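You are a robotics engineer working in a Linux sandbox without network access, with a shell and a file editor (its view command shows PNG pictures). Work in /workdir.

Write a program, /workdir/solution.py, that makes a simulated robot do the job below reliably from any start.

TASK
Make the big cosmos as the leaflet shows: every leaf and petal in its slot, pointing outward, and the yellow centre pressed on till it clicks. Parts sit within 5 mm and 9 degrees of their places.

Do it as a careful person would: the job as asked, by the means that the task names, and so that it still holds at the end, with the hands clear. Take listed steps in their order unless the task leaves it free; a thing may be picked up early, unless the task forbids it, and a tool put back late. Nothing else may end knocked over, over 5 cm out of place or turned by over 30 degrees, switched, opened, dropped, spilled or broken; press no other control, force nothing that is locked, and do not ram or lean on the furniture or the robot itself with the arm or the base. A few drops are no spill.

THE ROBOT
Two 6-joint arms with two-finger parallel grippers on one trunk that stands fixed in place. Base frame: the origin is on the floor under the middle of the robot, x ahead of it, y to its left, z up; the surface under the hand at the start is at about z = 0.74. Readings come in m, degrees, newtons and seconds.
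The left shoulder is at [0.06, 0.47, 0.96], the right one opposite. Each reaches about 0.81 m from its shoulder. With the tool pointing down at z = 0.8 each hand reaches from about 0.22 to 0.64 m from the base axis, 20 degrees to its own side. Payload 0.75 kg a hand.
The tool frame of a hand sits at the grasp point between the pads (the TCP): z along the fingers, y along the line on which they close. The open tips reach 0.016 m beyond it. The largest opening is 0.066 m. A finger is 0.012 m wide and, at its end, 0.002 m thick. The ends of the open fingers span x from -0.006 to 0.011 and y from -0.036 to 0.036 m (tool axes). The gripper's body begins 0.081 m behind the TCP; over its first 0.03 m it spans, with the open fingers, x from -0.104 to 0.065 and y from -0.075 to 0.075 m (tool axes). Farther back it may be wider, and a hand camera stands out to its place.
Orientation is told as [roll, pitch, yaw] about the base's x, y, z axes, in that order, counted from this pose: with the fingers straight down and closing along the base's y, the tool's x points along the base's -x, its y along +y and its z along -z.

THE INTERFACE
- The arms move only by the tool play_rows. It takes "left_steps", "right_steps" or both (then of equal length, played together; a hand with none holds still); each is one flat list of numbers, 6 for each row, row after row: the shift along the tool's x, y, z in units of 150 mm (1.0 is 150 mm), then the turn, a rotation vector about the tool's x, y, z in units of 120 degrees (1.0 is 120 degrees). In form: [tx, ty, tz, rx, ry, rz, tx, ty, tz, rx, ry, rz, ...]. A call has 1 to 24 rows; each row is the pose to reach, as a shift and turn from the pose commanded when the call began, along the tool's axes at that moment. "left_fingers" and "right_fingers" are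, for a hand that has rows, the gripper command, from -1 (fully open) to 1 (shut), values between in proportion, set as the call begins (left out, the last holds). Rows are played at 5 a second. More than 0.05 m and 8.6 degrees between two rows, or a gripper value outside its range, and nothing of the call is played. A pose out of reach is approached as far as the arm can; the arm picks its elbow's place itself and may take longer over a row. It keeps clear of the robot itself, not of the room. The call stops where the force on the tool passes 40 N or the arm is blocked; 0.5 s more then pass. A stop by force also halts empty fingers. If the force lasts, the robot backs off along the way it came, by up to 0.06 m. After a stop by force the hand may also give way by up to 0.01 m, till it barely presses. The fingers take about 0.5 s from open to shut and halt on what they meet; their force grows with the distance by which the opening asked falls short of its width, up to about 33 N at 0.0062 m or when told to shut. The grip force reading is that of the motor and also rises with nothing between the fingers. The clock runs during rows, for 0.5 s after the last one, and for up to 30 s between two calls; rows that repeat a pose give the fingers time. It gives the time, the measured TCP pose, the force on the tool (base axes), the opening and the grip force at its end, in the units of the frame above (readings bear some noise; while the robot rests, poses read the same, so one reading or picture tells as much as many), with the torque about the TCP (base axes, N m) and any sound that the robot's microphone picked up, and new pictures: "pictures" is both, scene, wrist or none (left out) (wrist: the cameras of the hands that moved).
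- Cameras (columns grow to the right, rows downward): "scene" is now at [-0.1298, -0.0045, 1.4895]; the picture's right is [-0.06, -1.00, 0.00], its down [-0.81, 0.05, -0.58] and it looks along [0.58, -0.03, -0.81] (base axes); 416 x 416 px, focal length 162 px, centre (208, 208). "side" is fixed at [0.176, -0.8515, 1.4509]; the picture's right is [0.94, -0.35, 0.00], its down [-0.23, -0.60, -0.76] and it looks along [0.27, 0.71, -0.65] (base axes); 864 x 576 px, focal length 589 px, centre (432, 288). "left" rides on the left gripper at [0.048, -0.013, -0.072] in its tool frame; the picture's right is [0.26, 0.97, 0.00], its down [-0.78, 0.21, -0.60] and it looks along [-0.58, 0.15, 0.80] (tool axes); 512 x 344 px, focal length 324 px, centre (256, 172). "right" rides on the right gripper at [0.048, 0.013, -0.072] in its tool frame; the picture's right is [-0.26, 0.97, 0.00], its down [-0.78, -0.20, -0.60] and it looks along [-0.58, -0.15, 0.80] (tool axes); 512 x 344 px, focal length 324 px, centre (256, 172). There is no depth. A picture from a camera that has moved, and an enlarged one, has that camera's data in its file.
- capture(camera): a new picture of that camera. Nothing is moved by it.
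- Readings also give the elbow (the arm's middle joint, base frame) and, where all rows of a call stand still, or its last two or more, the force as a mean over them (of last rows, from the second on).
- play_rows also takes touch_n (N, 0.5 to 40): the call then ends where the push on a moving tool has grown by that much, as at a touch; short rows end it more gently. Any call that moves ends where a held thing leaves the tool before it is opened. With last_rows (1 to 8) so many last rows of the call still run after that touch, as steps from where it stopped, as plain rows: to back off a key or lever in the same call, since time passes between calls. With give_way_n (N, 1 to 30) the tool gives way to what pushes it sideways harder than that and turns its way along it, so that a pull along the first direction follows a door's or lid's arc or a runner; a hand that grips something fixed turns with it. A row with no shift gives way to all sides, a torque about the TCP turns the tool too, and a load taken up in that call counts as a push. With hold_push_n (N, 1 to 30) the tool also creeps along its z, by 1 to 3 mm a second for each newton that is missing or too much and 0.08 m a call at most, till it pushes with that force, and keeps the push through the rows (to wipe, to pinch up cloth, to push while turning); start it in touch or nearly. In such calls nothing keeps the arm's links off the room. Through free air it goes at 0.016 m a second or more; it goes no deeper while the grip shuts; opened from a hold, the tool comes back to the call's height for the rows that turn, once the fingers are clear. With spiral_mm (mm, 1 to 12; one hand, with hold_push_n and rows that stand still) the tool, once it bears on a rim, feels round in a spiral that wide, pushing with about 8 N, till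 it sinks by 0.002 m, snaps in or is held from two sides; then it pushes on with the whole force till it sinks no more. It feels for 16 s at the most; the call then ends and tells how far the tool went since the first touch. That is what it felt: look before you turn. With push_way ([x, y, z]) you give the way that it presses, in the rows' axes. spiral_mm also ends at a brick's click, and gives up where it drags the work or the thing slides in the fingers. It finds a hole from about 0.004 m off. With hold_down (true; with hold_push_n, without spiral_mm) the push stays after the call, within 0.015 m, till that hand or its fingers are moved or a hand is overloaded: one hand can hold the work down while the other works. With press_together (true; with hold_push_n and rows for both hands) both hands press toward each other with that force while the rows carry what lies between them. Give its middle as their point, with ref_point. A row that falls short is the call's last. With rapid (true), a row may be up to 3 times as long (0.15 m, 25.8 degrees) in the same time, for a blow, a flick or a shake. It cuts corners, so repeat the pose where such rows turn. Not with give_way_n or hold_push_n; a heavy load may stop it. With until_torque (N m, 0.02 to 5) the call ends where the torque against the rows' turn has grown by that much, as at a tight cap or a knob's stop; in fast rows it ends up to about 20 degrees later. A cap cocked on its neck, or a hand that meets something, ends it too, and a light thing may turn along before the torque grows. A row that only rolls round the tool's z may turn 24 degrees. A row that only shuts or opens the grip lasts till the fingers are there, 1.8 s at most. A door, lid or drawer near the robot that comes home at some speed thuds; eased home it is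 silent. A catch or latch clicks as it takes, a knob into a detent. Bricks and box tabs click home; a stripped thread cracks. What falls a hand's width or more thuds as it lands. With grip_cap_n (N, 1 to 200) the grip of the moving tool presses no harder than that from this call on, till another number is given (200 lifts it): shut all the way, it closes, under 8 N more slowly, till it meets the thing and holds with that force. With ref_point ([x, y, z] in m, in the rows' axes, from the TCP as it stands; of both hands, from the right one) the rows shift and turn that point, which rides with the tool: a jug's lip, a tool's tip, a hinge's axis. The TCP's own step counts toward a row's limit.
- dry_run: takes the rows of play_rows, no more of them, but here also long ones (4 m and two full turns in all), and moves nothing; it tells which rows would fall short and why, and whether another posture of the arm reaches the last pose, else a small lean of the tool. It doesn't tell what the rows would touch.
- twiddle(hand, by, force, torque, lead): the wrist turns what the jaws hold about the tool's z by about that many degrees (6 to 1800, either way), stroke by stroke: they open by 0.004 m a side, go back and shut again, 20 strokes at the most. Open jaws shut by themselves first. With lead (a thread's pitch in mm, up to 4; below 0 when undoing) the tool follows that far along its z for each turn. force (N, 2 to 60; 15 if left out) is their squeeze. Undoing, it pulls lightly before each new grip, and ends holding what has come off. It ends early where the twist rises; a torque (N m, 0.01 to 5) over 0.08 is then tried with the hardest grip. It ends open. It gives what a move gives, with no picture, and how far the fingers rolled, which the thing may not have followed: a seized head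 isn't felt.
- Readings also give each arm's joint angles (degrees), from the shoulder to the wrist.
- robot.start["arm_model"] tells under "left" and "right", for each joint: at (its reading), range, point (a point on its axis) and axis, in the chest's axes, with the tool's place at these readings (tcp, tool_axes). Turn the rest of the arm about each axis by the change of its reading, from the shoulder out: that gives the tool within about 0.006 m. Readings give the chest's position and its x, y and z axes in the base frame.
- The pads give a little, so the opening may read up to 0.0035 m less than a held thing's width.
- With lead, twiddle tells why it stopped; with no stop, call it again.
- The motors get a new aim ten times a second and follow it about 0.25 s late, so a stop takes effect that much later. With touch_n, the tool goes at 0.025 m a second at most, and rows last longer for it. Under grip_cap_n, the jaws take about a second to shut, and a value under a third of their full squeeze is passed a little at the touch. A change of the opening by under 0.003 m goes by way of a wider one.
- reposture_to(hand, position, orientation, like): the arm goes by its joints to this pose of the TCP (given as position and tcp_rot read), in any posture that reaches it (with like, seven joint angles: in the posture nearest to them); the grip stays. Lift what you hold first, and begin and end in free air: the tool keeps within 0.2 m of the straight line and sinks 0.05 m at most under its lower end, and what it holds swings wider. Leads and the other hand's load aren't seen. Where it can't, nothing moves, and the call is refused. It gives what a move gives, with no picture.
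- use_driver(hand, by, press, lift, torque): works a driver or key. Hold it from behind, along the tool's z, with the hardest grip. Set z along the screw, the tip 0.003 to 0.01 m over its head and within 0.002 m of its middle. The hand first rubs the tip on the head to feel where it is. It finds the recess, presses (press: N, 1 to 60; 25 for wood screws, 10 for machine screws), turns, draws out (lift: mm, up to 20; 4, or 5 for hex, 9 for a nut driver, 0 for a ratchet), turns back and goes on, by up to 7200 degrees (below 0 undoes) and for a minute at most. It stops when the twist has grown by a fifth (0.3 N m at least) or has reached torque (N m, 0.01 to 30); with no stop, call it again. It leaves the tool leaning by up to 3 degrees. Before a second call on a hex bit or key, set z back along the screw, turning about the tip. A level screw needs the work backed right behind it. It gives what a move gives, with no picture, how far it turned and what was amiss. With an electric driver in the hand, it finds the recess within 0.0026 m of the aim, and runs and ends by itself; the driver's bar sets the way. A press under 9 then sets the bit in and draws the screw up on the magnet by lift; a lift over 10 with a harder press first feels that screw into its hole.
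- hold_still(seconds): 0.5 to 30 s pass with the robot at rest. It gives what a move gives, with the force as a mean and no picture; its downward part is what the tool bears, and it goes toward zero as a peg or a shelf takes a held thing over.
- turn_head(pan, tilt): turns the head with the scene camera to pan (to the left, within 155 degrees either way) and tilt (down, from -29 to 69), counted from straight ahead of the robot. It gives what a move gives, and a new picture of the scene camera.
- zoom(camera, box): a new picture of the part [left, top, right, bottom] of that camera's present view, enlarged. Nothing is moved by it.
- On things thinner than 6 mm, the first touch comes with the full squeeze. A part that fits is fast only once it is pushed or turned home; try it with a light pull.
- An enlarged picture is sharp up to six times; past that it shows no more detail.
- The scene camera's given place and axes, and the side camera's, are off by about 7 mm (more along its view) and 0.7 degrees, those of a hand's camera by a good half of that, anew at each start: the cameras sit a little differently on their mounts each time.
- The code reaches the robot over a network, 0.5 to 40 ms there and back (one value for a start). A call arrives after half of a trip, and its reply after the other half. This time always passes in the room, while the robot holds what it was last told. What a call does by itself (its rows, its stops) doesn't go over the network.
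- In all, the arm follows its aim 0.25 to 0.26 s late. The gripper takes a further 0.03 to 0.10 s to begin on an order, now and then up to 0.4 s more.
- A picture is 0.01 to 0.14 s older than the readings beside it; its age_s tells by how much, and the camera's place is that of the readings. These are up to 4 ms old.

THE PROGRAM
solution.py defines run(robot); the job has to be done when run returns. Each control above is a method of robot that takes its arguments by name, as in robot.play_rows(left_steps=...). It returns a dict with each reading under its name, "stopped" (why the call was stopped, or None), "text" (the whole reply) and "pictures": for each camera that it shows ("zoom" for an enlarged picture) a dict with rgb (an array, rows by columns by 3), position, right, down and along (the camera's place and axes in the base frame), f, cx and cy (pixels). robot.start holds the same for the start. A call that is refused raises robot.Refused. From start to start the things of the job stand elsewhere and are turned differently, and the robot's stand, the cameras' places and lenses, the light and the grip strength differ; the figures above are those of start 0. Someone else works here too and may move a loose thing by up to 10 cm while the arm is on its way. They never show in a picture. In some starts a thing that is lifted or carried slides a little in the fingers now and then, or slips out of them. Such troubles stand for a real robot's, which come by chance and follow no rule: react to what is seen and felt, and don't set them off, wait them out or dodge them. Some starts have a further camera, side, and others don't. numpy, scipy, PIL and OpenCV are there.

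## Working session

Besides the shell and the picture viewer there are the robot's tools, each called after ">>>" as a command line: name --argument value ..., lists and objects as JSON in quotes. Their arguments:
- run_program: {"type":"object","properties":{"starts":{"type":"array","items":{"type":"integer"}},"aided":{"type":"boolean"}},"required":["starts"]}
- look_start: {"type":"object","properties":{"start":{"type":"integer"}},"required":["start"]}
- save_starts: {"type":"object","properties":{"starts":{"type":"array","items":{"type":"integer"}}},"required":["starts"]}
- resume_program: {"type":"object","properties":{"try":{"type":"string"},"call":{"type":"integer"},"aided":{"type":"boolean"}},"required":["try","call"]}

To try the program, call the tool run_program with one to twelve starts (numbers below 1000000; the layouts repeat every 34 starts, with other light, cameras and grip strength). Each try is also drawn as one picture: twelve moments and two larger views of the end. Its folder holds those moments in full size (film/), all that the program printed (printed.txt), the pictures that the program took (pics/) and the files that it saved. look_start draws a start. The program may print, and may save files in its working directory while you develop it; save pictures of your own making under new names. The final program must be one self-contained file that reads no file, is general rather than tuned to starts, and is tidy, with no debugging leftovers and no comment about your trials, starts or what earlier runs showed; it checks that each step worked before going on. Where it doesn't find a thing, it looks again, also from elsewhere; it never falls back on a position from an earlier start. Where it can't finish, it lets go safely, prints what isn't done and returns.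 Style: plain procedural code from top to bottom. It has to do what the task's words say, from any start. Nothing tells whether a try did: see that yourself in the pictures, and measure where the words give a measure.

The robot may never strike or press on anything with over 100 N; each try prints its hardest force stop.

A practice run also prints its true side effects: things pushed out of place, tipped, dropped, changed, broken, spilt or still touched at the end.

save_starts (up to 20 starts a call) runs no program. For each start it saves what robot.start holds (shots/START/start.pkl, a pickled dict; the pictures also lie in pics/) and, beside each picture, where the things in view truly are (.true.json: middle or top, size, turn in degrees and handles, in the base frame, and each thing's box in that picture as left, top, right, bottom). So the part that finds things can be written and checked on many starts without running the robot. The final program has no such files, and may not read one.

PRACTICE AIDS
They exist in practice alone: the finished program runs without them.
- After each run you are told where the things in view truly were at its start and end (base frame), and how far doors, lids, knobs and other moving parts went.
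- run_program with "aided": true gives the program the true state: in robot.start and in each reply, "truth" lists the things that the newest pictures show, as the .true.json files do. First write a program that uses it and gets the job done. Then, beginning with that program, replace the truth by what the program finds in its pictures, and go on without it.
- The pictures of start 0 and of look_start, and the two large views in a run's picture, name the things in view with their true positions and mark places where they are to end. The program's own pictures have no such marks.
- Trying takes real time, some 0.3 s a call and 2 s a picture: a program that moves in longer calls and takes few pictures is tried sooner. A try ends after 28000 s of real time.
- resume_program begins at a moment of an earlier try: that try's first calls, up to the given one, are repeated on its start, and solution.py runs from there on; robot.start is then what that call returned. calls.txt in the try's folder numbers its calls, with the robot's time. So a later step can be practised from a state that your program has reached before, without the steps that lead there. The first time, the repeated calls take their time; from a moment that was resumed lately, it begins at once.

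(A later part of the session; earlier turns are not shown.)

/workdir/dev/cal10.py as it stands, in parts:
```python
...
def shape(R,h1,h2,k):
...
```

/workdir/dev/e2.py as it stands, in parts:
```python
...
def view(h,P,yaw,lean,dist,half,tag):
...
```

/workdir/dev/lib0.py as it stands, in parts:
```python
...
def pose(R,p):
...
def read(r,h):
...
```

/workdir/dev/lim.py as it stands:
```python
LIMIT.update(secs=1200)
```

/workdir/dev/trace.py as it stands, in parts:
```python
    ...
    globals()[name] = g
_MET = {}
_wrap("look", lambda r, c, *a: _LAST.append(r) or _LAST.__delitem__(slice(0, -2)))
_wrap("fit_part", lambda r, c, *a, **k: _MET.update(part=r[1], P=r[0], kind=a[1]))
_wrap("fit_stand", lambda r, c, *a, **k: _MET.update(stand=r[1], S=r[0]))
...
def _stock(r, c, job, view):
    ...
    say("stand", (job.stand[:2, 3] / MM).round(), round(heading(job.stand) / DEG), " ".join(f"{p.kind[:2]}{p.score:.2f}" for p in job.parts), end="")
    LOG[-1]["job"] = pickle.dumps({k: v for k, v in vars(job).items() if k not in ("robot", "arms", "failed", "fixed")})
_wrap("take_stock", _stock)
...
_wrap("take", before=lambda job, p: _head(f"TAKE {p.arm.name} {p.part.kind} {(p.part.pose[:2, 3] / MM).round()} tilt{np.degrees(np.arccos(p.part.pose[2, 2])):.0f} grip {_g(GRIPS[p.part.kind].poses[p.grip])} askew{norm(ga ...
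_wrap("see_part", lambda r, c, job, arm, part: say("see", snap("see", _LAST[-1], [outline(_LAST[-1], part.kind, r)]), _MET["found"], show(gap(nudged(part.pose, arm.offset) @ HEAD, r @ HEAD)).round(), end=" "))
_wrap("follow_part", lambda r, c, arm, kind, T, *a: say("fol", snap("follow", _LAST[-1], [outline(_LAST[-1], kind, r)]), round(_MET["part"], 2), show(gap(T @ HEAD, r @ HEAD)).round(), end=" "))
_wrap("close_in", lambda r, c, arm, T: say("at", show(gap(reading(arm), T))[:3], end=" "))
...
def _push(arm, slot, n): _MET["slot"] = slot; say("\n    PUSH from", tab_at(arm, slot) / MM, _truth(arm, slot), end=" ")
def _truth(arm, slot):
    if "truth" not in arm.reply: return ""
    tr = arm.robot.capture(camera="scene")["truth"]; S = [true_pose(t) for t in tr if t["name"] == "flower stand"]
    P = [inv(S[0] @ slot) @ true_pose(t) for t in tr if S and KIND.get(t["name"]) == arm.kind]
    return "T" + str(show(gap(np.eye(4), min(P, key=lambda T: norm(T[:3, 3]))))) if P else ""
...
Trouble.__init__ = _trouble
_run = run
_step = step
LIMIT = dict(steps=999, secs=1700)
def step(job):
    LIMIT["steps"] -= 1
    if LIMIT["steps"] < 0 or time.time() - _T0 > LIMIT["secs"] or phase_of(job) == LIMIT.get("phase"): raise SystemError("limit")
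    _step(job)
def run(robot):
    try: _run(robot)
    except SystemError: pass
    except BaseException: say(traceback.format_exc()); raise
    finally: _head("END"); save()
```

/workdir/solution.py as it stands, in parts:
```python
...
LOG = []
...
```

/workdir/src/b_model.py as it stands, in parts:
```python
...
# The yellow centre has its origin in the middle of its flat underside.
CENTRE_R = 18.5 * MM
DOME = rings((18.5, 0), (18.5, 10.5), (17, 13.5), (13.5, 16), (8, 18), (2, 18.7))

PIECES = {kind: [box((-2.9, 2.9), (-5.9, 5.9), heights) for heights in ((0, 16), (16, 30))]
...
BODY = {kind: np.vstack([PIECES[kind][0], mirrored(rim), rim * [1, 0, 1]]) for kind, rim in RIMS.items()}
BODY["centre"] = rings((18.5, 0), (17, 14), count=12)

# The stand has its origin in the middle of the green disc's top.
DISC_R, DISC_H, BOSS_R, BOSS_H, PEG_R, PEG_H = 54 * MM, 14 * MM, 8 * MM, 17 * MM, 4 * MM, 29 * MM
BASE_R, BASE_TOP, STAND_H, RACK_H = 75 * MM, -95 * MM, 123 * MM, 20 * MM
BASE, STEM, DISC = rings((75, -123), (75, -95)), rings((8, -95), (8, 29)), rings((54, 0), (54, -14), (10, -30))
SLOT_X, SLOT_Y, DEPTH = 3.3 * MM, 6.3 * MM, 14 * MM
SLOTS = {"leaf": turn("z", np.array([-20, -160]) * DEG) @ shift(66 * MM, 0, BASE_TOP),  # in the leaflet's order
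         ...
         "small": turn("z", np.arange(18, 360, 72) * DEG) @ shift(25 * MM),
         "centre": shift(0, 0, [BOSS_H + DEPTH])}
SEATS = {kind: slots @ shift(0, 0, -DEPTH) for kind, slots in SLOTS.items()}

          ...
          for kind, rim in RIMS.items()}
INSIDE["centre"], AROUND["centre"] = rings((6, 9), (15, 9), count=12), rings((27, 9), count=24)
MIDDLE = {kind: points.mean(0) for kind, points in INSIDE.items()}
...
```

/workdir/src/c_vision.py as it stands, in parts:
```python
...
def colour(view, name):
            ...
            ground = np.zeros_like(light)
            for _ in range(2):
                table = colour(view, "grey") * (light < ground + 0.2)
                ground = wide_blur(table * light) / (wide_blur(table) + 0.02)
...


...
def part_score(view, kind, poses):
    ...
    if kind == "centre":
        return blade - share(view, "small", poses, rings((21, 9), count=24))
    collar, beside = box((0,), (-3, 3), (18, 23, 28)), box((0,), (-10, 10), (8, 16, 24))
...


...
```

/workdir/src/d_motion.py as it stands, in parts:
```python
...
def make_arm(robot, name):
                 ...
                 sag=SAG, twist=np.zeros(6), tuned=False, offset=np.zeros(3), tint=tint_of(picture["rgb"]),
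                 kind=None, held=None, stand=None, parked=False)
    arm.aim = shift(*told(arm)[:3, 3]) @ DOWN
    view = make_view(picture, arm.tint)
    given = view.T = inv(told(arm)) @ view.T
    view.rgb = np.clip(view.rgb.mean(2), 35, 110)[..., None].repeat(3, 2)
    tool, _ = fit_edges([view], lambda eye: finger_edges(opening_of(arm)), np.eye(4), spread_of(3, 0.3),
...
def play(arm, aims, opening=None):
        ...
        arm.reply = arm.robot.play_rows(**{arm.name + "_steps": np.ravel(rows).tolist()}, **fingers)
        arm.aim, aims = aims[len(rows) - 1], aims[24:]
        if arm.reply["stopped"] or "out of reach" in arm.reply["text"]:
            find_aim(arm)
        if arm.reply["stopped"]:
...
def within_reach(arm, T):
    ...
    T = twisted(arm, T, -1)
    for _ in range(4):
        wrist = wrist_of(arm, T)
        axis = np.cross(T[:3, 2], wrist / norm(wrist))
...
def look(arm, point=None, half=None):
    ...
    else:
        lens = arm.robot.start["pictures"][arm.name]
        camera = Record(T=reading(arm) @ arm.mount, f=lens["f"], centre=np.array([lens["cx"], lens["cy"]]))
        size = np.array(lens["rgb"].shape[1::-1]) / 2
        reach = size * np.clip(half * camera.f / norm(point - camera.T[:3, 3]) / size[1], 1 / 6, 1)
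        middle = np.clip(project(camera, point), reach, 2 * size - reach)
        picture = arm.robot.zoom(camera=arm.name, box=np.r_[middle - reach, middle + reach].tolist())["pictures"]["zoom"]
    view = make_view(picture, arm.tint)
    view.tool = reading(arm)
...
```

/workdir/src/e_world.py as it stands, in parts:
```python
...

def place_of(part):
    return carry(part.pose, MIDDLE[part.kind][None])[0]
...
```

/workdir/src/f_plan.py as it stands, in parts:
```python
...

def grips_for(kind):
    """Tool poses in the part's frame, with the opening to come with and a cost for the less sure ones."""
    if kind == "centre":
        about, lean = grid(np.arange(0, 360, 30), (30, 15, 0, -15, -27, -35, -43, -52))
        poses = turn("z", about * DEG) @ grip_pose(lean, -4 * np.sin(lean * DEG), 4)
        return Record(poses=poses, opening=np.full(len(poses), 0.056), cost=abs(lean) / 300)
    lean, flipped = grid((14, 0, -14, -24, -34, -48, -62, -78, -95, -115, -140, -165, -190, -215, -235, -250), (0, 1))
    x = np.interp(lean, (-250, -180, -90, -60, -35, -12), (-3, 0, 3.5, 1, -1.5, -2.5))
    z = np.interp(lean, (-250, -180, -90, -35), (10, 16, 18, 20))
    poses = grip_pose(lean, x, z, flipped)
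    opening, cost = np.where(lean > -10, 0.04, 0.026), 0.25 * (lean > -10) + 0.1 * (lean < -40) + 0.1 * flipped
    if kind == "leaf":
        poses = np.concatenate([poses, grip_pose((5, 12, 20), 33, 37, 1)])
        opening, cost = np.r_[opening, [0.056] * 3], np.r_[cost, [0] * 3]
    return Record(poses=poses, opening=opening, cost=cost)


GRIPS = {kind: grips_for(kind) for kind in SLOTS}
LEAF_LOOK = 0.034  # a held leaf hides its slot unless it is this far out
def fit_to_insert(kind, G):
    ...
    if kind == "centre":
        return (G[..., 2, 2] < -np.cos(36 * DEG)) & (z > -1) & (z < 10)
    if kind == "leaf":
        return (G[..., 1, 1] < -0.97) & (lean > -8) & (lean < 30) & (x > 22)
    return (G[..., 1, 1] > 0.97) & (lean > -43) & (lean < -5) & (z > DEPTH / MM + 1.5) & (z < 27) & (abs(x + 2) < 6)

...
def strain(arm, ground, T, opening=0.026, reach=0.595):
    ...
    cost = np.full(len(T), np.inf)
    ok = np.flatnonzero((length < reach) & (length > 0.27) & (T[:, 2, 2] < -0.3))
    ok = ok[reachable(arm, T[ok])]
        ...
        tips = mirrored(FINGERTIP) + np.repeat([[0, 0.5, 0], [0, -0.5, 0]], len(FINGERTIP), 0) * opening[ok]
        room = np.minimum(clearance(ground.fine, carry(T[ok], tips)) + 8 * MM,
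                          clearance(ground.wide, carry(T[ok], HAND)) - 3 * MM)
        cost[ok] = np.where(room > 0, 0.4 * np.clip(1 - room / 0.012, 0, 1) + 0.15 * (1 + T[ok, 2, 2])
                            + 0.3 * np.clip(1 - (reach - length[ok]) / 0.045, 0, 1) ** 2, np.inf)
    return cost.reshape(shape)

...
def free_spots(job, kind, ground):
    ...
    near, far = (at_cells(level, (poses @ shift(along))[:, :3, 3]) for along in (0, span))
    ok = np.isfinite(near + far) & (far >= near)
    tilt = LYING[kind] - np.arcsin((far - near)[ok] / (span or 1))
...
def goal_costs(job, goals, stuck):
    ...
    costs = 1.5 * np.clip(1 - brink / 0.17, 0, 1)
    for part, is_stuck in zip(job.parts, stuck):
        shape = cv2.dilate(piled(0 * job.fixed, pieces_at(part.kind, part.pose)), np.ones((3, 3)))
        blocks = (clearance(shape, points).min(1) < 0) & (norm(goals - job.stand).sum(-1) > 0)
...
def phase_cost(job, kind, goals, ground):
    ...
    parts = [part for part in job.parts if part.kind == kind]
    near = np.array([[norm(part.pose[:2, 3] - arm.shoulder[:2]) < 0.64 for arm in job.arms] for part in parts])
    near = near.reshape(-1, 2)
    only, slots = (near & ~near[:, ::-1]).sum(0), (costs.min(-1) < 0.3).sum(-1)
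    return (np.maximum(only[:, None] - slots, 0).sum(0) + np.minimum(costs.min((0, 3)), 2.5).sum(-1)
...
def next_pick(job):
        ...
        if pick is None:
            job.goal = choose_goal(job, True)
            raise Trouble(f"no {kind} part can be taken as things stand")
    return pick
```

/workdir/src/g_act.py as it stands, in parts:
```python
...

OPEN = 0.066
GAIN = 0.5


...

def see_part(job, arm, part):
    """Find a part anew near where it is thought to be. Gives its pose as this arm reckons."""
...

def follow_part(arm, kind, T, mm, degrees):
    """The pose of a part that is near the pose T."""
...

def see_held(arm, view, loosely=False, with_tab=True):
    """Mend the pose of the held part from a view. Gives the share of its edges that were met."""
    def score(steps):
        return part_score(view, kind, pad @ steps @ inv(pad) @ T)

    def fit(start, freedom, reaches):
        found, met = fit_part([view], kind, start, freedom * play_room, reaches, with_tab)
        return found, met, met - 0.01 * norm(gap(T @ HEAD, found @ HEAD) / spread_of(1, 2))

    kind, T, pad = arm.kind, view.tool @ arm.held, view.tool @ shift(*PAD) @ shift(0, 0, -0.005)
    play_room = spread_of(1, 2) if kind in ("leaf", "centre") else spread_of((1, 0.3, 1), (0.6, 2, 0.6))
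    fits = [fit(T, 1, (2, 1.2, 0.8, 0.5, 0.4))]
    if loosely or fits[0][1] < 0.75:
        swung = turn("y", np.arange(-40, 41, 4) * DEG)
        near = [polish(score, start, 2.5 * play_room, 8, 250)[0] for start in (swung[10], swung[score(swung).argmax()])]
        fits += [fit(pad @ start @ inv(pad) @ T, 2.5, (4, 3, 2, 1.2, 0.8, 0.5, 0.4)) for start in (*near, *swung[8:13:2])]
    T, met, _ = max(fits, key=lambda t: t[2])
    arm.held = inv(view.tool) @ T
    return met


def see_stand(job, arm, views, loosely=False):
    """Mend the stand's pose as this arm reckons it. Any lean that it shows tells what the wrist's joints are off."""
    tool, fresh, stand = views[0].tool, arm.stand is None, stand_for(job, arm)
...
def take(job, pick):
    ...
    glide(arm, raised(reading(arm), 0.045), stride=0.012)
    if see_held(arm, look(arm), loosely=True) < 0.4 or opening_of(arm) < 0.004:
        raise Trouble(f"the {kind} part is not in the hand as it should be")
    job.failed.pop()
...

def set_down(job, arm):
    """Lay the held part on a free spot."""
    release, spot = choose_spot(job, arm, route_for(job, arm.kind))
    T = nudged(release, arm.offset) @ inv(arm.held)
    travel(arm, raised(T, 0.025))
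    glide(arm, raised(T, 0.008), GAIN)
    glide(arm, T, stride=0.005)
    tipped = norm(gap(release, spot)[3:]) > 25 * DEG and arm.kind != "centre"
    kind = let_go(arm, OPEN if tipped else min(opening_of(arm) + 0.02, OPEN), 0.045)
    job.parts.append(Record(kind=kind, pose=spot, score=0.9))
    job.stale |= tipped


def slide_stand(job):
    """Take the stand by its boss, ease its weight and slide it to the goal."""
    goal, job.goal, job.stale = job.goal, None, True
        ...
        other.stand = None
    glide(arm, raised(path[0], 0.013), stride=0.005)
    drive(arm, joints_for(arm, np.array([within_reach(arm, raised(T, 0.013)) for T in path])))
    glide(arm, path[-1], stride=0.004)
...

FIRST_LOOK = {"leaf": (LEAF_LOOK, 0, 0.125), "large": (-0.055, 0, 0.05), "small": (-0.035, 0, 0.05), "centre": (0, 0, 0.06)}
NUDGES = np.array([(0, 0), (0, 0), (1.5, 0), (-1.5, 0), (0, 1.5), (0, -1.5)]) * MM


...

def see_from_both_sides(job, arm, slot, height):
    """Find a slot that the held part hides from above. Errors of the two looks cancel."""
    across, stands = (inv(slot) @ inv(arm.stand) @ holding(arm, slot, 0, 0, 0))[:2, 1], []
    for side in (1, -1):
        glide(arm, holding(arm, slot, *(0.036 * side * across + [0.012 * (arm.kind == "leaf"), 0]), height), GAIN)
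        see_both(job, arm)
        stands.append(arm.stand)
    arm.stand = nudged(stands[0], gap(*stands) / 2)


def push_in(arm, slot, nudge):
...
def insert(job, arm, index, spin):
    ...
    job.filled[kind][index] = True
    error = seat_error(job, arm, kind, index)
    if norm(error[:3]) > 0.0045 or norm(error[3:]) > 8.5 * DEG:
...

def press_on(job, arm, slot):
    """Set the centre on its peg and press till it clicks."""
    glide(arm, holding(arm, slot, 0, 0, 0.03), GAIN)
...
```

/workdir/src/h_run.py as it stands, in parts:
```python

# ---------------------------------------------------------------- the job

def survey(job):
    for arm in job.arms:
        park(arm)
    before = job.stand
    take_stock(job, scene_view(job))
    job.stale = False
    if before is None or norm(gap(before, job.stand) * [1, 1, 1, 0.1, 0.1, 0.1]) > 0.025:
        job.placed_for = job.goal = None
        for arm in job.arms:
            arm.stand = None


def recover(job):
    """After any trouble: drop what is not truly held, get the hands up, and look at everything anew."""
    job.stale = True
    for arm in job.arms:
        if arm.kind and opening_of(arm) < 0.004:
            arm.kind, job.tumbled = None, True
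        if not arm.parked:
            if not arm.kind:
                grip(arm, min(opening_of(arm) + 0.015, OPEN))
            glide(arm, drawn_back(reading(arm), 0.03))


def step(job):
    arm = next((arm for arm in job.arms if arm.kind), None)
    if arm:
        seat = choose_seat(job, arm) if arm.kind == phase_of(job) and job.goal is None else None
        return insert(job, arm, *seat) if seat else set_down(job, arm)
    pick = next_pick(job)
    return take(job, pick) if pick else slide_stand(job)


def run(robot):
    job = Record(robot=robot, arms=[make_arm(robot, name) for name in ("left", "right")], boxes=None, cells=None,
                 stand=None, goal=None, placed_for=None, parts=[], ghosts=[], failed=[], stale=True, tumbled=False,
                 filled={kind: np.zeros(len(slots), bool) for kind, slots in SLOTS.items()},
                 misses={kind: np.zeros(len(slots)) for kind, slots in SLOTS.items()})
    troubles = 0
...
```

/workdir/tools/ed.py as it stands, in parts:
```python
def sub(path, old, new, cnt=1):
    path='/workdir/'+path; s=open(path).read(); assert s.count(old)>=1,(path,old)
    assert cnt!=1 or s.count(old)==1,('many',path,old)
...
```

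```bash
cd /workdir && cp -r src src_before_ctx && cat > tmp/edit1.py <<'EOF'
import sys; sys.path.insert(0,'tools')
from ed import *
B='src/b_model.py'
sub(B,'''CENTRE_R = 18.5 * MM
DOME = rings((18.5, 0), (18.5, 10.5), (17, 13.5), (13.5, 16), (8, 18), (2, 18.7))
''','''DOME = rings((19.3, 0), (19.3, 13.5), (15.3, 18.2), (8, 21.5), (1, 22.6))
''')
sub(B,'rings((18.5, 0), (17, 14), count=12)','rings((19.3, 0), (18, 16), count=12)')
sub(B,'17 * MM, 4 * MM, 29 * MM','17 * MM, 3.9 * MM, 27 * MM')
sub(B,'SLOT_X, SLOT_Y, DEPTH = 3.3 * MM, 6.3 * MM, 14 * MM','SLOT_X, SLOT_Y, DEPTH, PEG_DEPTH = 3.3 * MM, 6.3 * MM, 14 * MM, 9.5 * MM')
sub(B,'shift(0, 0, [BOSS_H + DEPTH])}','shift(0, 0, [PEG_H])}')
sub(B,'slots @ shift(0, 0, -DEPTH) for kind','slots @ shift(0, 0, -PEG_DEPTH if kind == "centre" else -DEPTH) for kind')
sub(B,'rings((6, 9), (15, 9), count=12), rings((27, 9), count=24)','rings((6, 10), (15, 10), count=12), rings((29, 10), count=24)')
C='src/c_vision.py'
sub(C,'rings((21, 9), count=24))','rings((22, 10), count=24))')
D='src/d_motion.py'
sub(D,'''                 kind=None, held=None, stand=None, parked=False)
''','''                 kind=None, held=None, met=0.0, stand=None, parked=False, heard="")
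''')
sub(D,'''    given = view.T = inv(told(arm)) @ view.T
''','''    arm.lens = Record(f=view.f, centre=view.centre, size=np.array(view.light.shape[::-1]))
    given = view.T = inv(told(arm)) @ view.T
''')
sub(D,'''        arm.aim, aims = aims[len(rows) - 1], aims[24:]
''','''        arm.aim, aims = aims[len(rows) - 1], aims[24:]
        arm.heard += "".join(text for text in arm.reply["text"].splitlines() if text.startswith("heard"))
''')
sub(D,'''        lens = arm.robot.start["pictures"][arm.name]
        camera = Record(T=reading(arm) @ arm.mount, f=lens["f"], centre=np.array([lens["cx"], lens["cy"]]))
        size = np.array(lens["rgb"].shape[1::-1]) / 2
''','''        camera, size = Record(T=reading(arm) @ arm.mount, **vars(arm.lens)), arm.lens.size / 2
''')
sub(D,'''        picture = arm.robot.zoom(camera=arm.name, box=np.r_[middle - reach, middle + reach].tolist())["pictures"]["zoom"]
''','''        frame = np.r_[middle - reach, middle + reach].tolist()
        picture = arm.robot.zoom(camera=arm.name, box=frame)["pictures"]["zoom"]
''')
E='src/e_world.py'
redef(E,'place_of','''
def middle_of(kind, T):
    return carry(T, MIDDLE[kind][None])[0]


def place_of(part):
    return middle_of(part.kind, part.pose)
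''')
F='src/f_plan.py'
redef(F,'grips_for','''
def grips_for(kind):
    """Tool poses in the part's frame, with the opening to come with and a cost for the less sure ones."""
    if kind == "centre":
        about, lean = grid(np.arange(0, 360, 30), (25, 12, 0, -12, -24, -35, -43, -52))
        poses = turn("z", about * DEG) @ grip_pose(lean, -4 * np.sin(lean * DEG), 4)
        return Record(poses=poses, opening=np.full(len(poses), 0.056), cost=abs(lean) / 150)
    lean, flipped = grid((14, 0, -7, -14, -24, -34, -48, -62, -78, -95, -115, -140, -165, -190, -215, -235, -250),
                         (0, 1))
    x = np.interp(lean, (-250, -180, -90, -60, -35, -12, 0, 14), (-3, 0, 3.5, 1, -1.5, -2.5, -5.5, -9.5))
    z = np.interp(lean, (-250, -180, -90, -35, -12, 0), (10, 16, 18, 20, 20, 18))
    poses, opening = grip_pose(lean, x, z, flipped), np.where(lean > -10, 0.036, 0.026)
    cost = np.interp(lean, (-48, -34, -14, -7, 0, 14), (0.1, 0, 0, 0.15, 0.3, 0.5)) + 0.1 * flipped
    if kind == "leaf":
        poses = np.concatenate([poses, grip_pose((5, 12, 20), 33, 37, 1)])
        opening, cost = np.r_[opening, [0.056] * 3], np.r_[cost, [0] * 3]
    return Record(poses=poses, opening=opening, cost=cost)
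''')
sub(F,'(G[..., 2, 2] < -np.cos(36 * DEG))','(G[..., 2, 2] < -np.cos(30 * DEG))')
sub(F,'(lean > -43) & (lean < -5) &','(lean > -43) & (lean < -3) &')
sub(F,'(length > 0.27)','(length > 0.24)')
sub(F,'''        room = np.minimum(clearance(ground.fine, carry(T[ok], tips)) + 8 * MM,
                          clearance(ground.wide, carry(T[ok], HAND)) - 3 * MM)
        cost[ok] = np.where(room > 0, 0.4 * np.clip(1 - room / 0.012, 0, 1) + 0.15 * (1 + T[ok, 2, 2])
                            + 0.3 * np.clip(1 - (reach - length[ok]) / 0.045, 0, 1) ** 2, np.inf)
''','''        tips = carry(T[ok], tips)
        room = np.minimum(clearance(ground.fine, tips) + 8 * MM, clearance(ground.wide, carry(T[ok], HAND)) - 3 * MM)
        effort = (0.4 * np.clip(1 - room / 0.012, 0, 1) + 0.15 * (1 + T[ok, 2, 2])
                  + 0.3 * np.clip(1 - (reach - length[ok]) / 0.045, 0, 1) ** 2)
        cost[ok] = np.where((room > 0) & (tips[..., 2] > TABLE - 2 * MM).all(-1), effort, np.inf)
''')
sub(F,'ok = np.isfinite(near + far) & (far >= near)','ok = np.isfinite(near + far) & (far == near if kind == "leaf" else far >= near)')
sub(F,'''    for _ in range(2):
        value =''','''    for _ in range(4):
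        value =''')
sub(F,'''    near = np.array([[norm(part.pose[:2, 3] - arm.shoulder[:2]) < 0.64 for arm in job.arms] for part in parts])
    near = near.reshape(-1, 2)
''','''    near = np.array([norm(part.pose[:2, 3] - arm.shoulder[:2]) < 0.64 for part in parts for arm in job.arms], bool)
    near = near.reshape(-1, 2)
''')
sub(F,'''    for part, is_stuck in zip(job.parts, stuck):
''','''    for dead_end in job.dead_ends:
        costs += 4 * np.clip(1 - norm((goals - dead_end)[:, :2, 3]) / 0.1 - norm((goals - dead_end)[:, :2, 0]) / 2, 0, 1)
    for part, is_stuck in zip(job.parts, stuck):
''')
sub(F,'''            job.goal = choose_goal(job, True)
''','''            job.dead_ends.append(job.stand)
            job.goal = choose_goal(job, True)
''')
EOF
python tmp/edit1.py && grep -n "CENTRE_R" src/*.py dev/trace.py dev/dbg.py; grep -h "heard" runs/02*/dev.txt | cut -c1-200 | sort | uniq -c | sort -rn | head -8; head -12 runs/022_start0/calls.txt | cut -c1-160; ls runs/022_start0; du -sh runs; df -h /workdir | tail -1
```

```text
      1  0.012 [-1.   0.7 -6.6] ['right_force: [-2.3, -1.3, 10.5]', 'heard: snap']
      1  0.012 [ 1.6  0.9 -6.3] ['left_force: [5.4, -4.1, 6.7]', 'heard: snap']
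      1  0.008 [-0.7  1.7 -5.6] ['right_position: [0.4015, -0.0281, 0.9066]', 'right_tcp_rot: [1.9, 18.0, -170.1]', 'right_force: [3.0, 7.0, 4.9]', 'right_wrist_torque: [-0.5, -0.14, -0.06]', 'right_opening: 
      1  0.008 [ 2.2 -0.9 -6.4] ['left_position: [0.4887, 0.1437, 0.911]', 'left_tcp_rot: [-1.0, 2.4, 89.6]', 'left_force: [1.1, -0.8, 6.0]', 'left_wrist_torque: [-0.17, 0.1, -0.01]', 'left_opening: 0.0374', 
      1       [[ ['heard: thud'] aim [-55.4  36.2  69.6  17.5  65.4 -65.3] lag [ 0.  -0.5  0.3  0.5 -1.  -0.4] sag [-0.  -0.5  0.   0.5 -0.7 -0.3] ]] stand #121 0.73  [ 0.5 -0.8  0.1  0.1]  SEAT #122 0.18 [ 9
      1       [[ ['heard: thud'] aim [  63.8   32.    91.9  119.8    0.6 -115.2] lag [  -0.1   -1.5   -0.2  176.1   -0.3 -174.9] sag [-0.  -0.6  0.7 -0.2 -1.   0.5] ]] 
      1       [[ ['heard: snap'] aim [ -36.9   39.2   60.4   -0.6   78.9 -127.4] lag [-0.  -0.3  1.7  0.4 -1.1 -0.3] sag [-0.1 -1.5  1.2  0.1 -1.  -0.3] ]] 
      1       [[ ['heard: snap'] aim [ -36.8   38.8   60.8   -0.7   78.4 -126.6] lag [-0.   0.   0.8  0.7 -0.6 -0.5] sag [ 0.  -1.   0.6  0.3 -1.  -0.2] ]] 
1 4.9 s play_rows
2 8.8 s play_rows
3 9.9 s turn_head
4 10.0 s zoom
5 10.0 s zoom
6 10.0 s zoom
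7 10.1 s zoom
8 36.2 s play_rows
9 36.2 s capture
10 38.3 s play_rows
11 38.4 s capture
12 39.6 s play_rows
calls.txt
dev.txt
film
film.png
log.pkl
pics
printed.txt
solution.py
1.2G	runs
/dev/vda        252G  2.7G   79G   4% /
```

```bash
cd /workdir && cat > tmp/edit2.py <<'EOF'
import sys; sys.path.insert(0,'tools')
from ed import *
G='src/g_act.py'
redef(G,'see_part','''
def see_part(job, arm, view, part):
    """Find a part anew near where it is thought to be. Gives its pose as this arm reckons."""
    def rating(found):
        step = gap(expected @ pivot, found[0] @ pivot)
        return found[1] - 6 * norm(step[:2]) - 0.15 * min(norm(step[3:]), 0.7)

    kind, expected, pivot = part.kind, nudged(part.pose, arm.offset), shift(*MIDDLE[part.kind])
    T, fit = polish(lambda poses: part_score(view, kind, poses @ inv(pivot)), expected @ pivot,
                    spread_of((7, 7, 2), 0 if kind == "centre" else 3), 9, 250)
    T, met = fit_part([view], kind, T @ inv(pivot), spread_of(2, 3), (2.5, 1.5, 0.8))
    found = [(T, 0.7 * fit + 0.3 * met), *find_parts(view, kind, 2, job.tumbled, middle_of(kind, expected), 0.04)]
    found = [(T, score) for T, score in found if score > 0.45]
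    if not found:
        job.ghosts += [part] * (part.score < 0.6 or failures(job, part).min() > 0.5)
        raise Trouble(f"the {kind} part is not where it was seen")
    T = max(found, key=rating)[0]
    return nudged(part.pose, (T - part.pose)[:3, 3]) if kind == "centre" else T
''')
redef(G,'follow_part','''
def follow_part(arm, earlier, kind, T, mm, degrees):
    """The pose of a part that is near the pose T. An earlier view from elsewhere helps to tell its tilt."""
    def score(poses):
        return part_score(view, kind, poses @ inv(pivot)) + 0.5 * part_score(earlier, kind, poses @ inv(pivot))

    view, pivot = look(arm), shift(*MIDDLE[kind])
    turns = (0,) if kind == "centre" else (0.5, 2, 3) if mm > 4 else (0.5,)
    starts = [T] + [polish(score, T @ pivot, spread_of(mm, k * degrees), 10, 250)[0] @ inv(pivot) for k in turns]
    fits = [fit_part([view], kind, start, spread_of(mm, degrees), (4, 3, 2, 1.2, 0.8, 0.6), T[2, 2] < 0.985)
            for start in starts]
    T, met = max(fits, key=lambda fit: fit[1] + 0.5 * score(fit[0][None] @ pivot)[0])
    if met < 0.45:
        raise Trouble(f"the {kind} part was lost from sight")
    return T
''')
redef(G,'see_held','''
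def see_held(arm, view, loosely=False, with_tab=True):
    """Mend the pose of the held part from a view. Gives the share of its edges that were met."""
    def score(steps):
        return part_score(view, kind, pad @ steps @ inv(pad) @ T)

    def fit(step, freedom, reaches=(4, 3, 2, 1.2, 0.8, 0.5, 0.4)):
        found, met = fit_part([view], kind, pad @ step @ inv(pad) @ T, freedom * play_room, reaches, with_tab)
        return found, met, met - min(0.01 * norm(gap(T @ HEAD, found @ HEAD) / spread_of(1, 2)), 0.15)

    kind, T, pad = arm.kind, view.tool @ arm.held, view.tool @ shift(*PAD) @ shift(0, 0, -0.005)
    play_room = spread_of(1, 2) if kind in ("leaf", "centre") else spread_of((1, 0.3, 1), (0.6, 2, 0.6))
    swung = turn("y", np.arange(-40, 41, 4) * DEG * (kind != "centre"))
    fits = [fit(swung[10], 1, (2, 1.2, 0.8, 0.5, 0.4))]
    if loosely or fits[0][1] < 0.75:
        near = [polish(score, step, 2.5 * play_room, 8, 250)[0] for step in (swung[10], swung[score(swung).argmax()])]
        fits += [fit(step, 2.5) for step in (*near, *swung[8:13:2])]
    if max(met for _, met, _ in fits) < 0.6:
        fits += [fit(polish(score, step, spread_of(5, 12 * (kind != "centre")), 10, 400)[0], 3) for step in swung[::4]]
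    T, arm.met, _ = max(fits, key=lambda fit: fit[2])
    arm.held = inv(view.tool) @ T
    return arm.met
''')
redef(G,'take','''
def lies_otherwise(job, part, T):
    """Whether a close look shows a part turned too far for the chosen grip. If so, its pose is mended."""
    if norm(gap(part.pose, T)[3:]) < 14 * DEG or part.score > 1.15:
        return False
    part.pose, part.score = nudged(T, place_of(part) - middle_of(part.kind, T)), max(part.score, 1) + 0.1
    job.failed.pop()
    return True


def take(job, pick):
    """Look at a part and pick it up, unless it turns out to lie otherwise than the grip was chosen for."""
    arm, part, kind = pick.arm, pick.part, pick.part.kind
    use(job, arm)
    if not arm.tuned:
        visit_stand(job, arm, reading(arm))
    job.failed.append(pick)
    view_from = viewing_pose(job, arm, place_of(part), part.pose @ pick.pose, 0.2)
    travel(arm, nudged(view_from, arm.offset), opening=OPEN)
    first = hide(look(arm), stand_pieces(nudged(job.stand, arm.offset), job.filled), 4)
    T = see_part(job, arm, first, part)
    if lies_otherwise(job, part, T):
        return
    travel(arm, drawn_back(T @ pick.pose, 0.035), height_near(job, place_of(part)))
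    for _ in range(3):
        before, T = T, follow_part(arm, first, kind, T, 6, 3)
        if lies_otherwise(job, part, T):
            return
        if norm((T - before)[:3] @ pick.pose @ np.r_[PAD, 1]) < 0.007:
            break
        glide(arm, drawn_back(T @ pick.pose, 0.03), GAIN)
    glide(arm, drawn_back(T @ pick.pose, 0.016), GAIN, opening=max(pick.opening, 0.04))
    T = follow_part(arm, first, kind, T, 3, 2)
    arm.offset += 0.5 * (np.clip(middle_of(kind, T) - place_of(part), -0.025, 0.025) - arm.offset)
    glide(arm, drawn_back(T @ pick.pose, 0.01), GAIN, opening=pick.opening)
    close_in(arm, T @ pick.pose)
    held = squared(kind, inv(reading(arm)) @ T)
    if grip(arm, 0) < EMPTY:
        raise Trouble(f"the fingers missed the {kind} part")
    arm.kind, arm.held = kind, held
    job.parts = [other for other in job.parts if other is not part]
    glide(arm, raised(reading(arm), 0.045), stride=0.012)
    if see_held(arm, look(arm), loosely=True) < 0.4 or opening_of(arm) < EMPTY:
        raise Trouble(f"the {kind} part is not in the hand as it should be")
    job.failed.pop()


def well_held(arm):
    """Whether the part lies in the fingers so that it can go into its slot."""
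    low, high = {"leaf": (0.0365, 0.0415), "centre": (0.035, 0.0395)}.get(arm.kind, (0.009, 0.0123))
    return low < opening_of(arm) < high and arm.met > 0.55 and fit_to_insert(arm.kind, inv(arm.held))
''')
sub(G,'''OPEN = 0.066
GAIN = 0.5
''','''OPEN, EMPTY = 0.066, 0.004
GAIN = 0.5
''')
sub(G,'''< 0.4 or opening_of(arm) < 0.004:
        raise Trouble(f"the {arm.kind} part has left''','''< 0.4 or opening_of(arm) < EMPTY:
        raise Trouble(f"the {arm.kind} part has left''')
redef(G,'set_down','''
def set_down(job, arm):
    """Lay the held part on a free spot."""
    release, spot = choose_spot(job, arm, route_for(job, arm.kind))
    T = nudged(release, arm.offset) @ inv(arm.held)
    travel(arm, raised(T, 0.025))
    glide(arm, raised(T, 0.008), GAIN)
    if opening_of(arm) < EMPTY:
        raise Trouble(f"the {arm.kind} part has left the hand")
    glide(arm, T, stride=0.005)
    tipped = norm(gap(release, spot)[3:]) > 25 * DEG and arm.kind != "centre"
    kind = let_go(arm, OPEN if tipped else min(opening_of(arm) + 0.02, OPEN), 0.045)
    job.parts.append(Record(kind=kind, pose=spot, score=0.9))
    job.stale |= tipped or arm.met < 0.55
''')
sub(G,'raised(path[0], 0.013)','raised(path[0], 0.02)')
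sub(G,'raised(T, 0.013))','raised(T, 0.02))')
sub(G,'''FIRST_LOOK = {"leaf": (LEAF_LOOK, 0, 0.125), "large": (-0.055, 0, 0.05), "small": (-0.035, 0, 0.05), "centre": (0, 0, 0.06)}
NUDGES = np.array([(0, 0), (0, 0), (1.5, 0), (-1.5, 0), (0, 1.5), (0, -1.5)]) * MM
''','''FIRST_LOOK = {"leaf": (LEAF_LOOK, 0, 0.125), "large": (-0.055, 0, 0.05), "small": (-0.035, 0, 0.06),
              "centre": (0, 0, 0.06)}
AIM = {"leaf": (1.4 * MM, -0.3 * MM), "large": (-0.6 * MM, 0), "small": (-1.1 * MM, 0), "centre": (0, 0)}
NUDGES = np.array([(0, 0), (0, 0), (1.5, 0), (-1.5, 0), (0, 1.5), (0, -1.5), (2.8, 0), (-2.8, 0)]) * MM
''')
redef(G,'see_from_both_sides','''
def see_from_both_sides(job, arm, slot, height):
    """Find a place that the held part hides from above. Errors of the two looks cancel."""
    across, stands = (inv(slot) @ inv(arm.stand) @ holding(arm, slot, 0, 0, 0))[:2, 1], []
    for side in (1, -1):
        glide(arm, holding(arm, slot, *(0.036 * side * across), height), GAIN)
        see_both(job, arm)
        stands.append(arm.stand)
    arm.stand = nudged(stands[0], gap(*stands) / 2)
''')
redef(G,'insert','''
def feed_in(job, arm, slot):
    """Take aim and try till the tab goes into the slot. Tells whether it did."""
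    kind, mouth = arm.kind, (arm.stand @ slot)[:3, 3]
    if kind != "leaf":
        glide(arm, holding(arm, slot, 0, 0, 0.042), GAIN)
    for nudge in NUDGES + AIM[kind]:
        if kind == "leaf":
            glide(arm, holding(arm, slot, LEAF_LOOK, 0, 0.012), GAIN)
            see_both(job, arm, zoom_on=mouth)
        glide(arm, holding(arm, slot, 0, 0, 0.018), GAIN)
        glide(arm, holding(arm, slot, 0, 0, 0.009), GAIN)
        see_both(job, arm, zoom_on=None if kind == "leaf" else mouth + [0, 0, 0.012])
        if not well_held(arm):
            break
        for _ in range(3):
            if norm(tab_at(arm, slot) - [0, 0, 0.009]) > 0.005:
                glide(arm, holding(arm, slot, 0, 0, 0.009), GAIN)
        if push_in(arm, slot, nudge):
            return True
        glide(arm, raised(reading(arm), 0.014 - tab_at(arm, slot)[2]), stride=0.008)
        if not fit_to_insert(kind, inv(arm.held)):
            break
    return False


def press_on(job, arm, slot):
    """Set the centre on its peg and press till it clicks. Tells whether it did."""
    glide(arm, holding(arm, slot, 0, 0, 0.035), GAIN)
    for nudge in NUDGES:
        see_from_both_sides(job, arm, slot, 0.023)
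        if not well_held(arm):
            break
        for height in (0.016, 0.008):
            glide(arm, holding(arm, slot, 0, 0, height), GAIN)
        arm.heard = ""
        sink_onto(arm, arm.held[:3, 3], (arm.stand @ slot @ shift(*nudge, -0.002))[:3, 3], 0.005)
        for depth, least in ((0.008, -0.002), (0.012, 0.002), (0.017, 0.003), (0.023, 0.004), (0.03, 0.004)):
            glide(arm, holding(arm, slot, *nudge, -depth), stride=0.003)
            if "snap" in arm.heard:
                return True
            if -tab_at(arm, slot)[2] < least:
                break
        glide(arm, raised(reading(arm), 0.023 - tab_at(arm, slot)[2]), stride=0.008)
    return False


def insert(job, arm, index, spin):
    """Put the held part into its place, let go, and see that it sits."""
    kind, slot = arm.kind, SLOTS[arm.kind][index] @ spin
    job.misses[kind][index] += 1
    travel(arm, stand_for(job, arm) @ slot @ shift(*FIRST_LOOK[kind]) @ inv(arm.held))
    see_both(job, arm, loosely=True)
    if not well_held(arm) or not (press_on if kind == "centre" else feed_in)(job, arm, slot):
        glide(arm, raised(reading(arm), 0.03))
        return set_down(job, arm)
    for _ in range(3):
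        relax(arm)
        width, job.filled[kind][index] = opening_of(arm), True
        let_go(arm, width + 0.009, 0.04)
        if kind == "centre" or (proud := stands_proud(job, arm, kind, index)) < 3 * MM:
            job.dead_ends, job.stale = [], job.stale or job.filled[kind].all()
            return
        glide(arm, drawn_back(holding(arm, slot, 0, 0, proud - DEPTH), 0.02), GAIN, opening=width + 0.012)
        close_in(arm, holding(arm, slot, 0, 0, proud - DEPTH))
        grip(arm, 0)
        glide(arm, holding(arm, slot, 0, 0, -DEPTH - 0.008), stride=0.003)
    raise Trouble(f"the {kind} part does not go all the way in")
''')
redef(G,'seat_error','''
def stands_proud(job, arm, kind, index):
    """How far a part that was let go stands out of its slot."""
    grip(arm, OPEN)
    view = look(arm)
    see_stand(job, arm, [view])
    seat = view.tool @ inv(reading(arm)) @ arm.stand @ SEATS[kind][index]
    starts = seat @ shift(0, 0, np.array([0, 4, 8, 11]) * MM) @ turn("y", np.array([3, 4, 6, 10]) * DEG)
    fits = [fit_part([view], kind, start, spread_of((1, 1, 2), (2, 3, 2)), (2.5, 2, 1.2, 0.8, 0.6), False)
            for start in starts]
    T, met = max(fits, key=lambda fit: fit[1] - 5 * norm((fit[0] - seat)[:3, 3]))
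    error = gap(np.eye(4), inv(seat) @ T)
    if met < 0.35 or norm(error[:2]) > 0.006:
        job.filled[kind][index], job.tumbled = False, True
        raise Trouble(f"the {kind} part is not in its slot")
    return error[2]
''')
s=open('/workdir/'+G).read()
a=s.rindex('\ndef press_on(')
assert s.count('def press_on(')==2
open('/workdir/'+G,'w').write(s[:a].rstrip('\n')+'\n')
open('/workdir/src/h_run.py','w').write('''

# ---------------------------------------------------------------- the job

MOST_STEPS, MOST_TROUBLES = 200, 25


def survey(job):
    for arm in job.arms:
        park(arm)
    before = job.stand
    take_stock(job, scene_view(job))
    job.stale = False
    if before is None or norm(gap(before, job.stand) * [1, 1, 1, 0.1, 0.1, 0.1]) > 0.025:
        job.placed_for = job.goal = None
        for arm in job.arms:
            arm.stand = None


def search(job, kind):
    """Look for a missing part again: in every pose it may have fallen into, then with the hands round the stand."""
    job.tumbled = True
    survey(job)
    for x, y in ((0.1, 0), (0, 0.1), (0, -0.1), (-0.08, 0)):
        if any(part.kind == kind for part in job.parts):
            return
        point = job.stand[:3, 3] + [x, y, -STAND_H]
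        arm = job.arms[int(point[1] < 0)]
        use(job, arm)
        travel(arm, viewing_pose(job, arm, point, reading(arm), 0.28), opening=OPEN)
        view = hide(look(arm), stand_pieces(nudged(job.stand, arm.offset), job.filled), 8)
        found = [Record(kind=kind, pose=nudged(T, -arm.offset), score=score)
                 for T, score in find_parts(view, kind, 2, True) if score > 0.55]
        job.parts += best_parts(job, kind, found)
    job.ghosts = []


def recover(job):
    """After any trouble: forget what is not truly held, get the hands clear, and look at everything anew."""
    job.shaken, job.stale = False, True
    for arm in job.arms:
        if arm.kind and opening_of(arm) < EMPTY:
            arm.kind, job.tumbled = None, True
        if not arm.parked:
            if not arm.kind:
                grip(arm, min(opening_of(arm) + 0.015, OPEN))
            glide(arm, drawn_back(reading(arm), 0.03))


def step(job):
    kind, arm = phase_of(job), next((arm for arm in job.arms if arm.kind), None)
    if arm:
        use(job, arm)
        seat = choose_seat(job, arm) if arm.kind == kind and job.goal is None and well_held(arm) else None
        return insert(job, arm, *seat) if seat else set_down(job, arm)
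    if job.goal is None and not any(part.kind == kind for part in job.parts):
        search(job, kind)
    pick = next_pick(job)
    return take(job, pick) if pick else slide_stand(job)


def finish(job):
    """Leave the hands empty and clear, and tell what isn't done."""
    for arm in job.arms:
        for action in (lambda: recover(job) if job.shaken else None, lambda: set_down(job, arm) if arm.kind else None,
                       lambda: park(arm)):
            try:
                action()
            except (Trouble, job.robot.Refused) as trouble:
                print(trouble)
    for kind, filled in job.filled.items():
        if not filled.all():
            print(f"not done: {(~filled).sum()} of {len(filled)} {kind} parts are not in place")


def run(robot):
    job = Record(robot=robot, arms=[make_arm(robot, name) for name in ("left", "right")], boxes=None, cells=None,
                 stand=None, goal=None, placed_for=None, parts=[], ghosts=[], failed=[], dead_ends=[],
                 stale=True, shaken=False, tumbled=False,
                 filled={kind: np.zeros(len(slots), bool) for kind, slots in SLOTS.items()},
                 misses={kind: np.zeros(len(slots)) for kind, slots in SLOTS.items()})
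    work(job)


def work(job):
    troubles = 0
    for _ in range(MOST_STEPS):
        try:
            if job.shaken:
                recover(job)
            if job.stale:
                survey(job)
            if phase_of(job) is None:
                break
            step(job)
        except (Trouble, job.robot.Refused) as trouble:
            print(trouble)
            job.shaken, troubles = True, troubles + 1
            if troubles > MOST_TROUBLES:
                break
    finish(job)
''')
T='dev/trace.py'
sub(T,'lambda r, c, job, arm, part: say("see"','lambda r, c, job, arm, view, part: say("see"')
sub(T,'lambda r, c, arm, kind, T, *a: say("fol"','lambda r, c, arm, first, kind, T, *a: say("fol"')
s=open('/workdir/'+T).read()
import re
s=re.sub(r'_wrap\("seat_error".*\n','''_wrap("stands_proud", lambda r, c, job, arm, kind, i: say("SEAT", snap("seat", _LAST[-1], [outline(_LAST[-1], kind, _FITS[0][0])] + [outline(_LAST[-1], kind, max(_FITS, key=lambda t: t[1])[0])]), [round(f[1], 2) for f in _FITS], f"proud {r / MM:.1f}", _truth(arm, SEATS[kind][i], kind), end=""))
_wrap("press_on", lambda r, c, job, arm, slot: say("PRESS =>", r, tab_at(arm, slot) / MM, end=" "), lambda job, arm, slot: _MET.update(slot=slot))
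_wrap("search", before=lambda job, kind: _head("SEARCH " + kind))
''',s)
s=s.replace('_MET = {}\n','_MET = {}; _FITS = []\n').replace('_MET.update(part=r[1], P=r[0], kind=a[1]))','_MET.update(part=r[1], P=r[0], kind=a[1]) or _FITS.append(r) or _FITS.__delitem__(slice(0, -4)))')
s=s.replace('def _truth(arm, slot):','def _truth(arm, slot, kind=None):').replace('KIND.get(t["name"]) == arm.kind]','KIND.get(t["name"]) == (kind or arm.kind)]')
s=s.replace('''    LOG[-1]["job"] =''','''    for k in RIMS:
        if job.filled[k].any(): say(" in:", k[:2], (share(view, k, job.stand @ SEATS[k][job.filled[k]], INSIDE[k]) * 9.9).astype(int), end="")
    LOG[-1]["job"] =''')
a=s.index('_run = run')
s=s[:a]+'''_run = run
_step = step
LIMIT = dict(steps=999, secs=4000)
RESUME = {}
class _Counted:
    n = 0
    def __init__(self, robot): self.r = robot
    def __getattr__(self, name):
        f = getattr(self.r, name)
        if name in ("start", "Refused"): return f
        def g(**k):
            _Counted.n += 1
            return f(**k)
        return g
_STATES = {}
def _dump(job):
    import copy
    j = copy.copy(job); j.robot = None; j.fixed = None; j.arms = [copy.copy(a) for a in job.arms]
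    j.cells = job.cells.astype("u1")
    j.failed = [Record(**{**vars(p), "arm": j.arms[int(p.arm.side < 0)]}) for p in job.failed]
    for a in j.arms: a.robot = None; a.reply = {k: v for k, v in a.reply.items() if k not in ("pictures", "arm_model")}
    import zlib
    _STATES[_Counted.n] = zlib.compress(pickle.dumps(j))
def step(job):
    LIMIT["steps"] -= 1
    if LIMIT["steps"] < 0 or time.time() - _T0 > LIMIT["secs"] or phase_of(job) == LIMIT.get("phase"): raise SystemError("limit")
    _dump(job); say(f"  @{_Counted.n}", end="")
    _step(job)
def run(robot):
    robot = _Counted(robot)
    try:
        if RESUME:
            import zlib, base64
            key = min(RESUME, key=lambda k: abs(k[0] - robot.start["time_s"]) + 100 * norm(np.array(k[1]) - robot.start["left_position"]))
            _Counted.n = key[2]
            job = pickle.loads(zlib.decompress(base64.b64decode(RESUME[key]))); job.robot = robot; job.cells = job.cells.astype(int); job.fixed = heights_of(job.cells)
            for a in job.arms: a.robot = robot
            _JOB[:] = [job]; _head(f"RESUMED {key[2]}")
            work(job)
        else: _run(robot)
    except SystemError: pass
    except BaseException: say(traceback.format_exc()); raise
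    finally: _head("END"); save(); pickle.dump(_STATES, open("states.pkl", "wb"))
'''
open('/workdir/'+T,'w').write(s)
EOF
python tmp/edit2.py && cat > tools/res.py <<'EOF'
import sys,glob,pickle,zlib,base64
# res.py RUN:CALL ... : writes dev/resume.py
out={}
for a in sys.argv[1:]:
    run,call=a.split(':'); S=pickle.load(open(glob.glob(f'/workdir/runs/{run}*/states.pkl')[0],'rb')); b=S[int(call)]
    j=pickle.loads(zlib.decompress(b)); r=max((x.reply for x in j.arms),key=lambda r:r['time_s'])
    out[(float(r['time_s']),tuple(map(float,r['left_position'])),int(call))]=base64.b64encode(b).decode()
open('/workdir/dev/resume.py','w').write('RESUME.update('+repr(out)+')\n')
EOF
echo 'LIMIT.update(secs=2600)' > dev/lim.py; ./mk.sh dev/trace.py dev/lim.py && python -m pyflakes solution.py 2>&1 | head -20; awk 'length>120{print FILENAME": "FNR}' src/*.py
```

```text
python3.13: No module named pyflakes
src/e_world.py: 103
src/f_plan.py: 300
```

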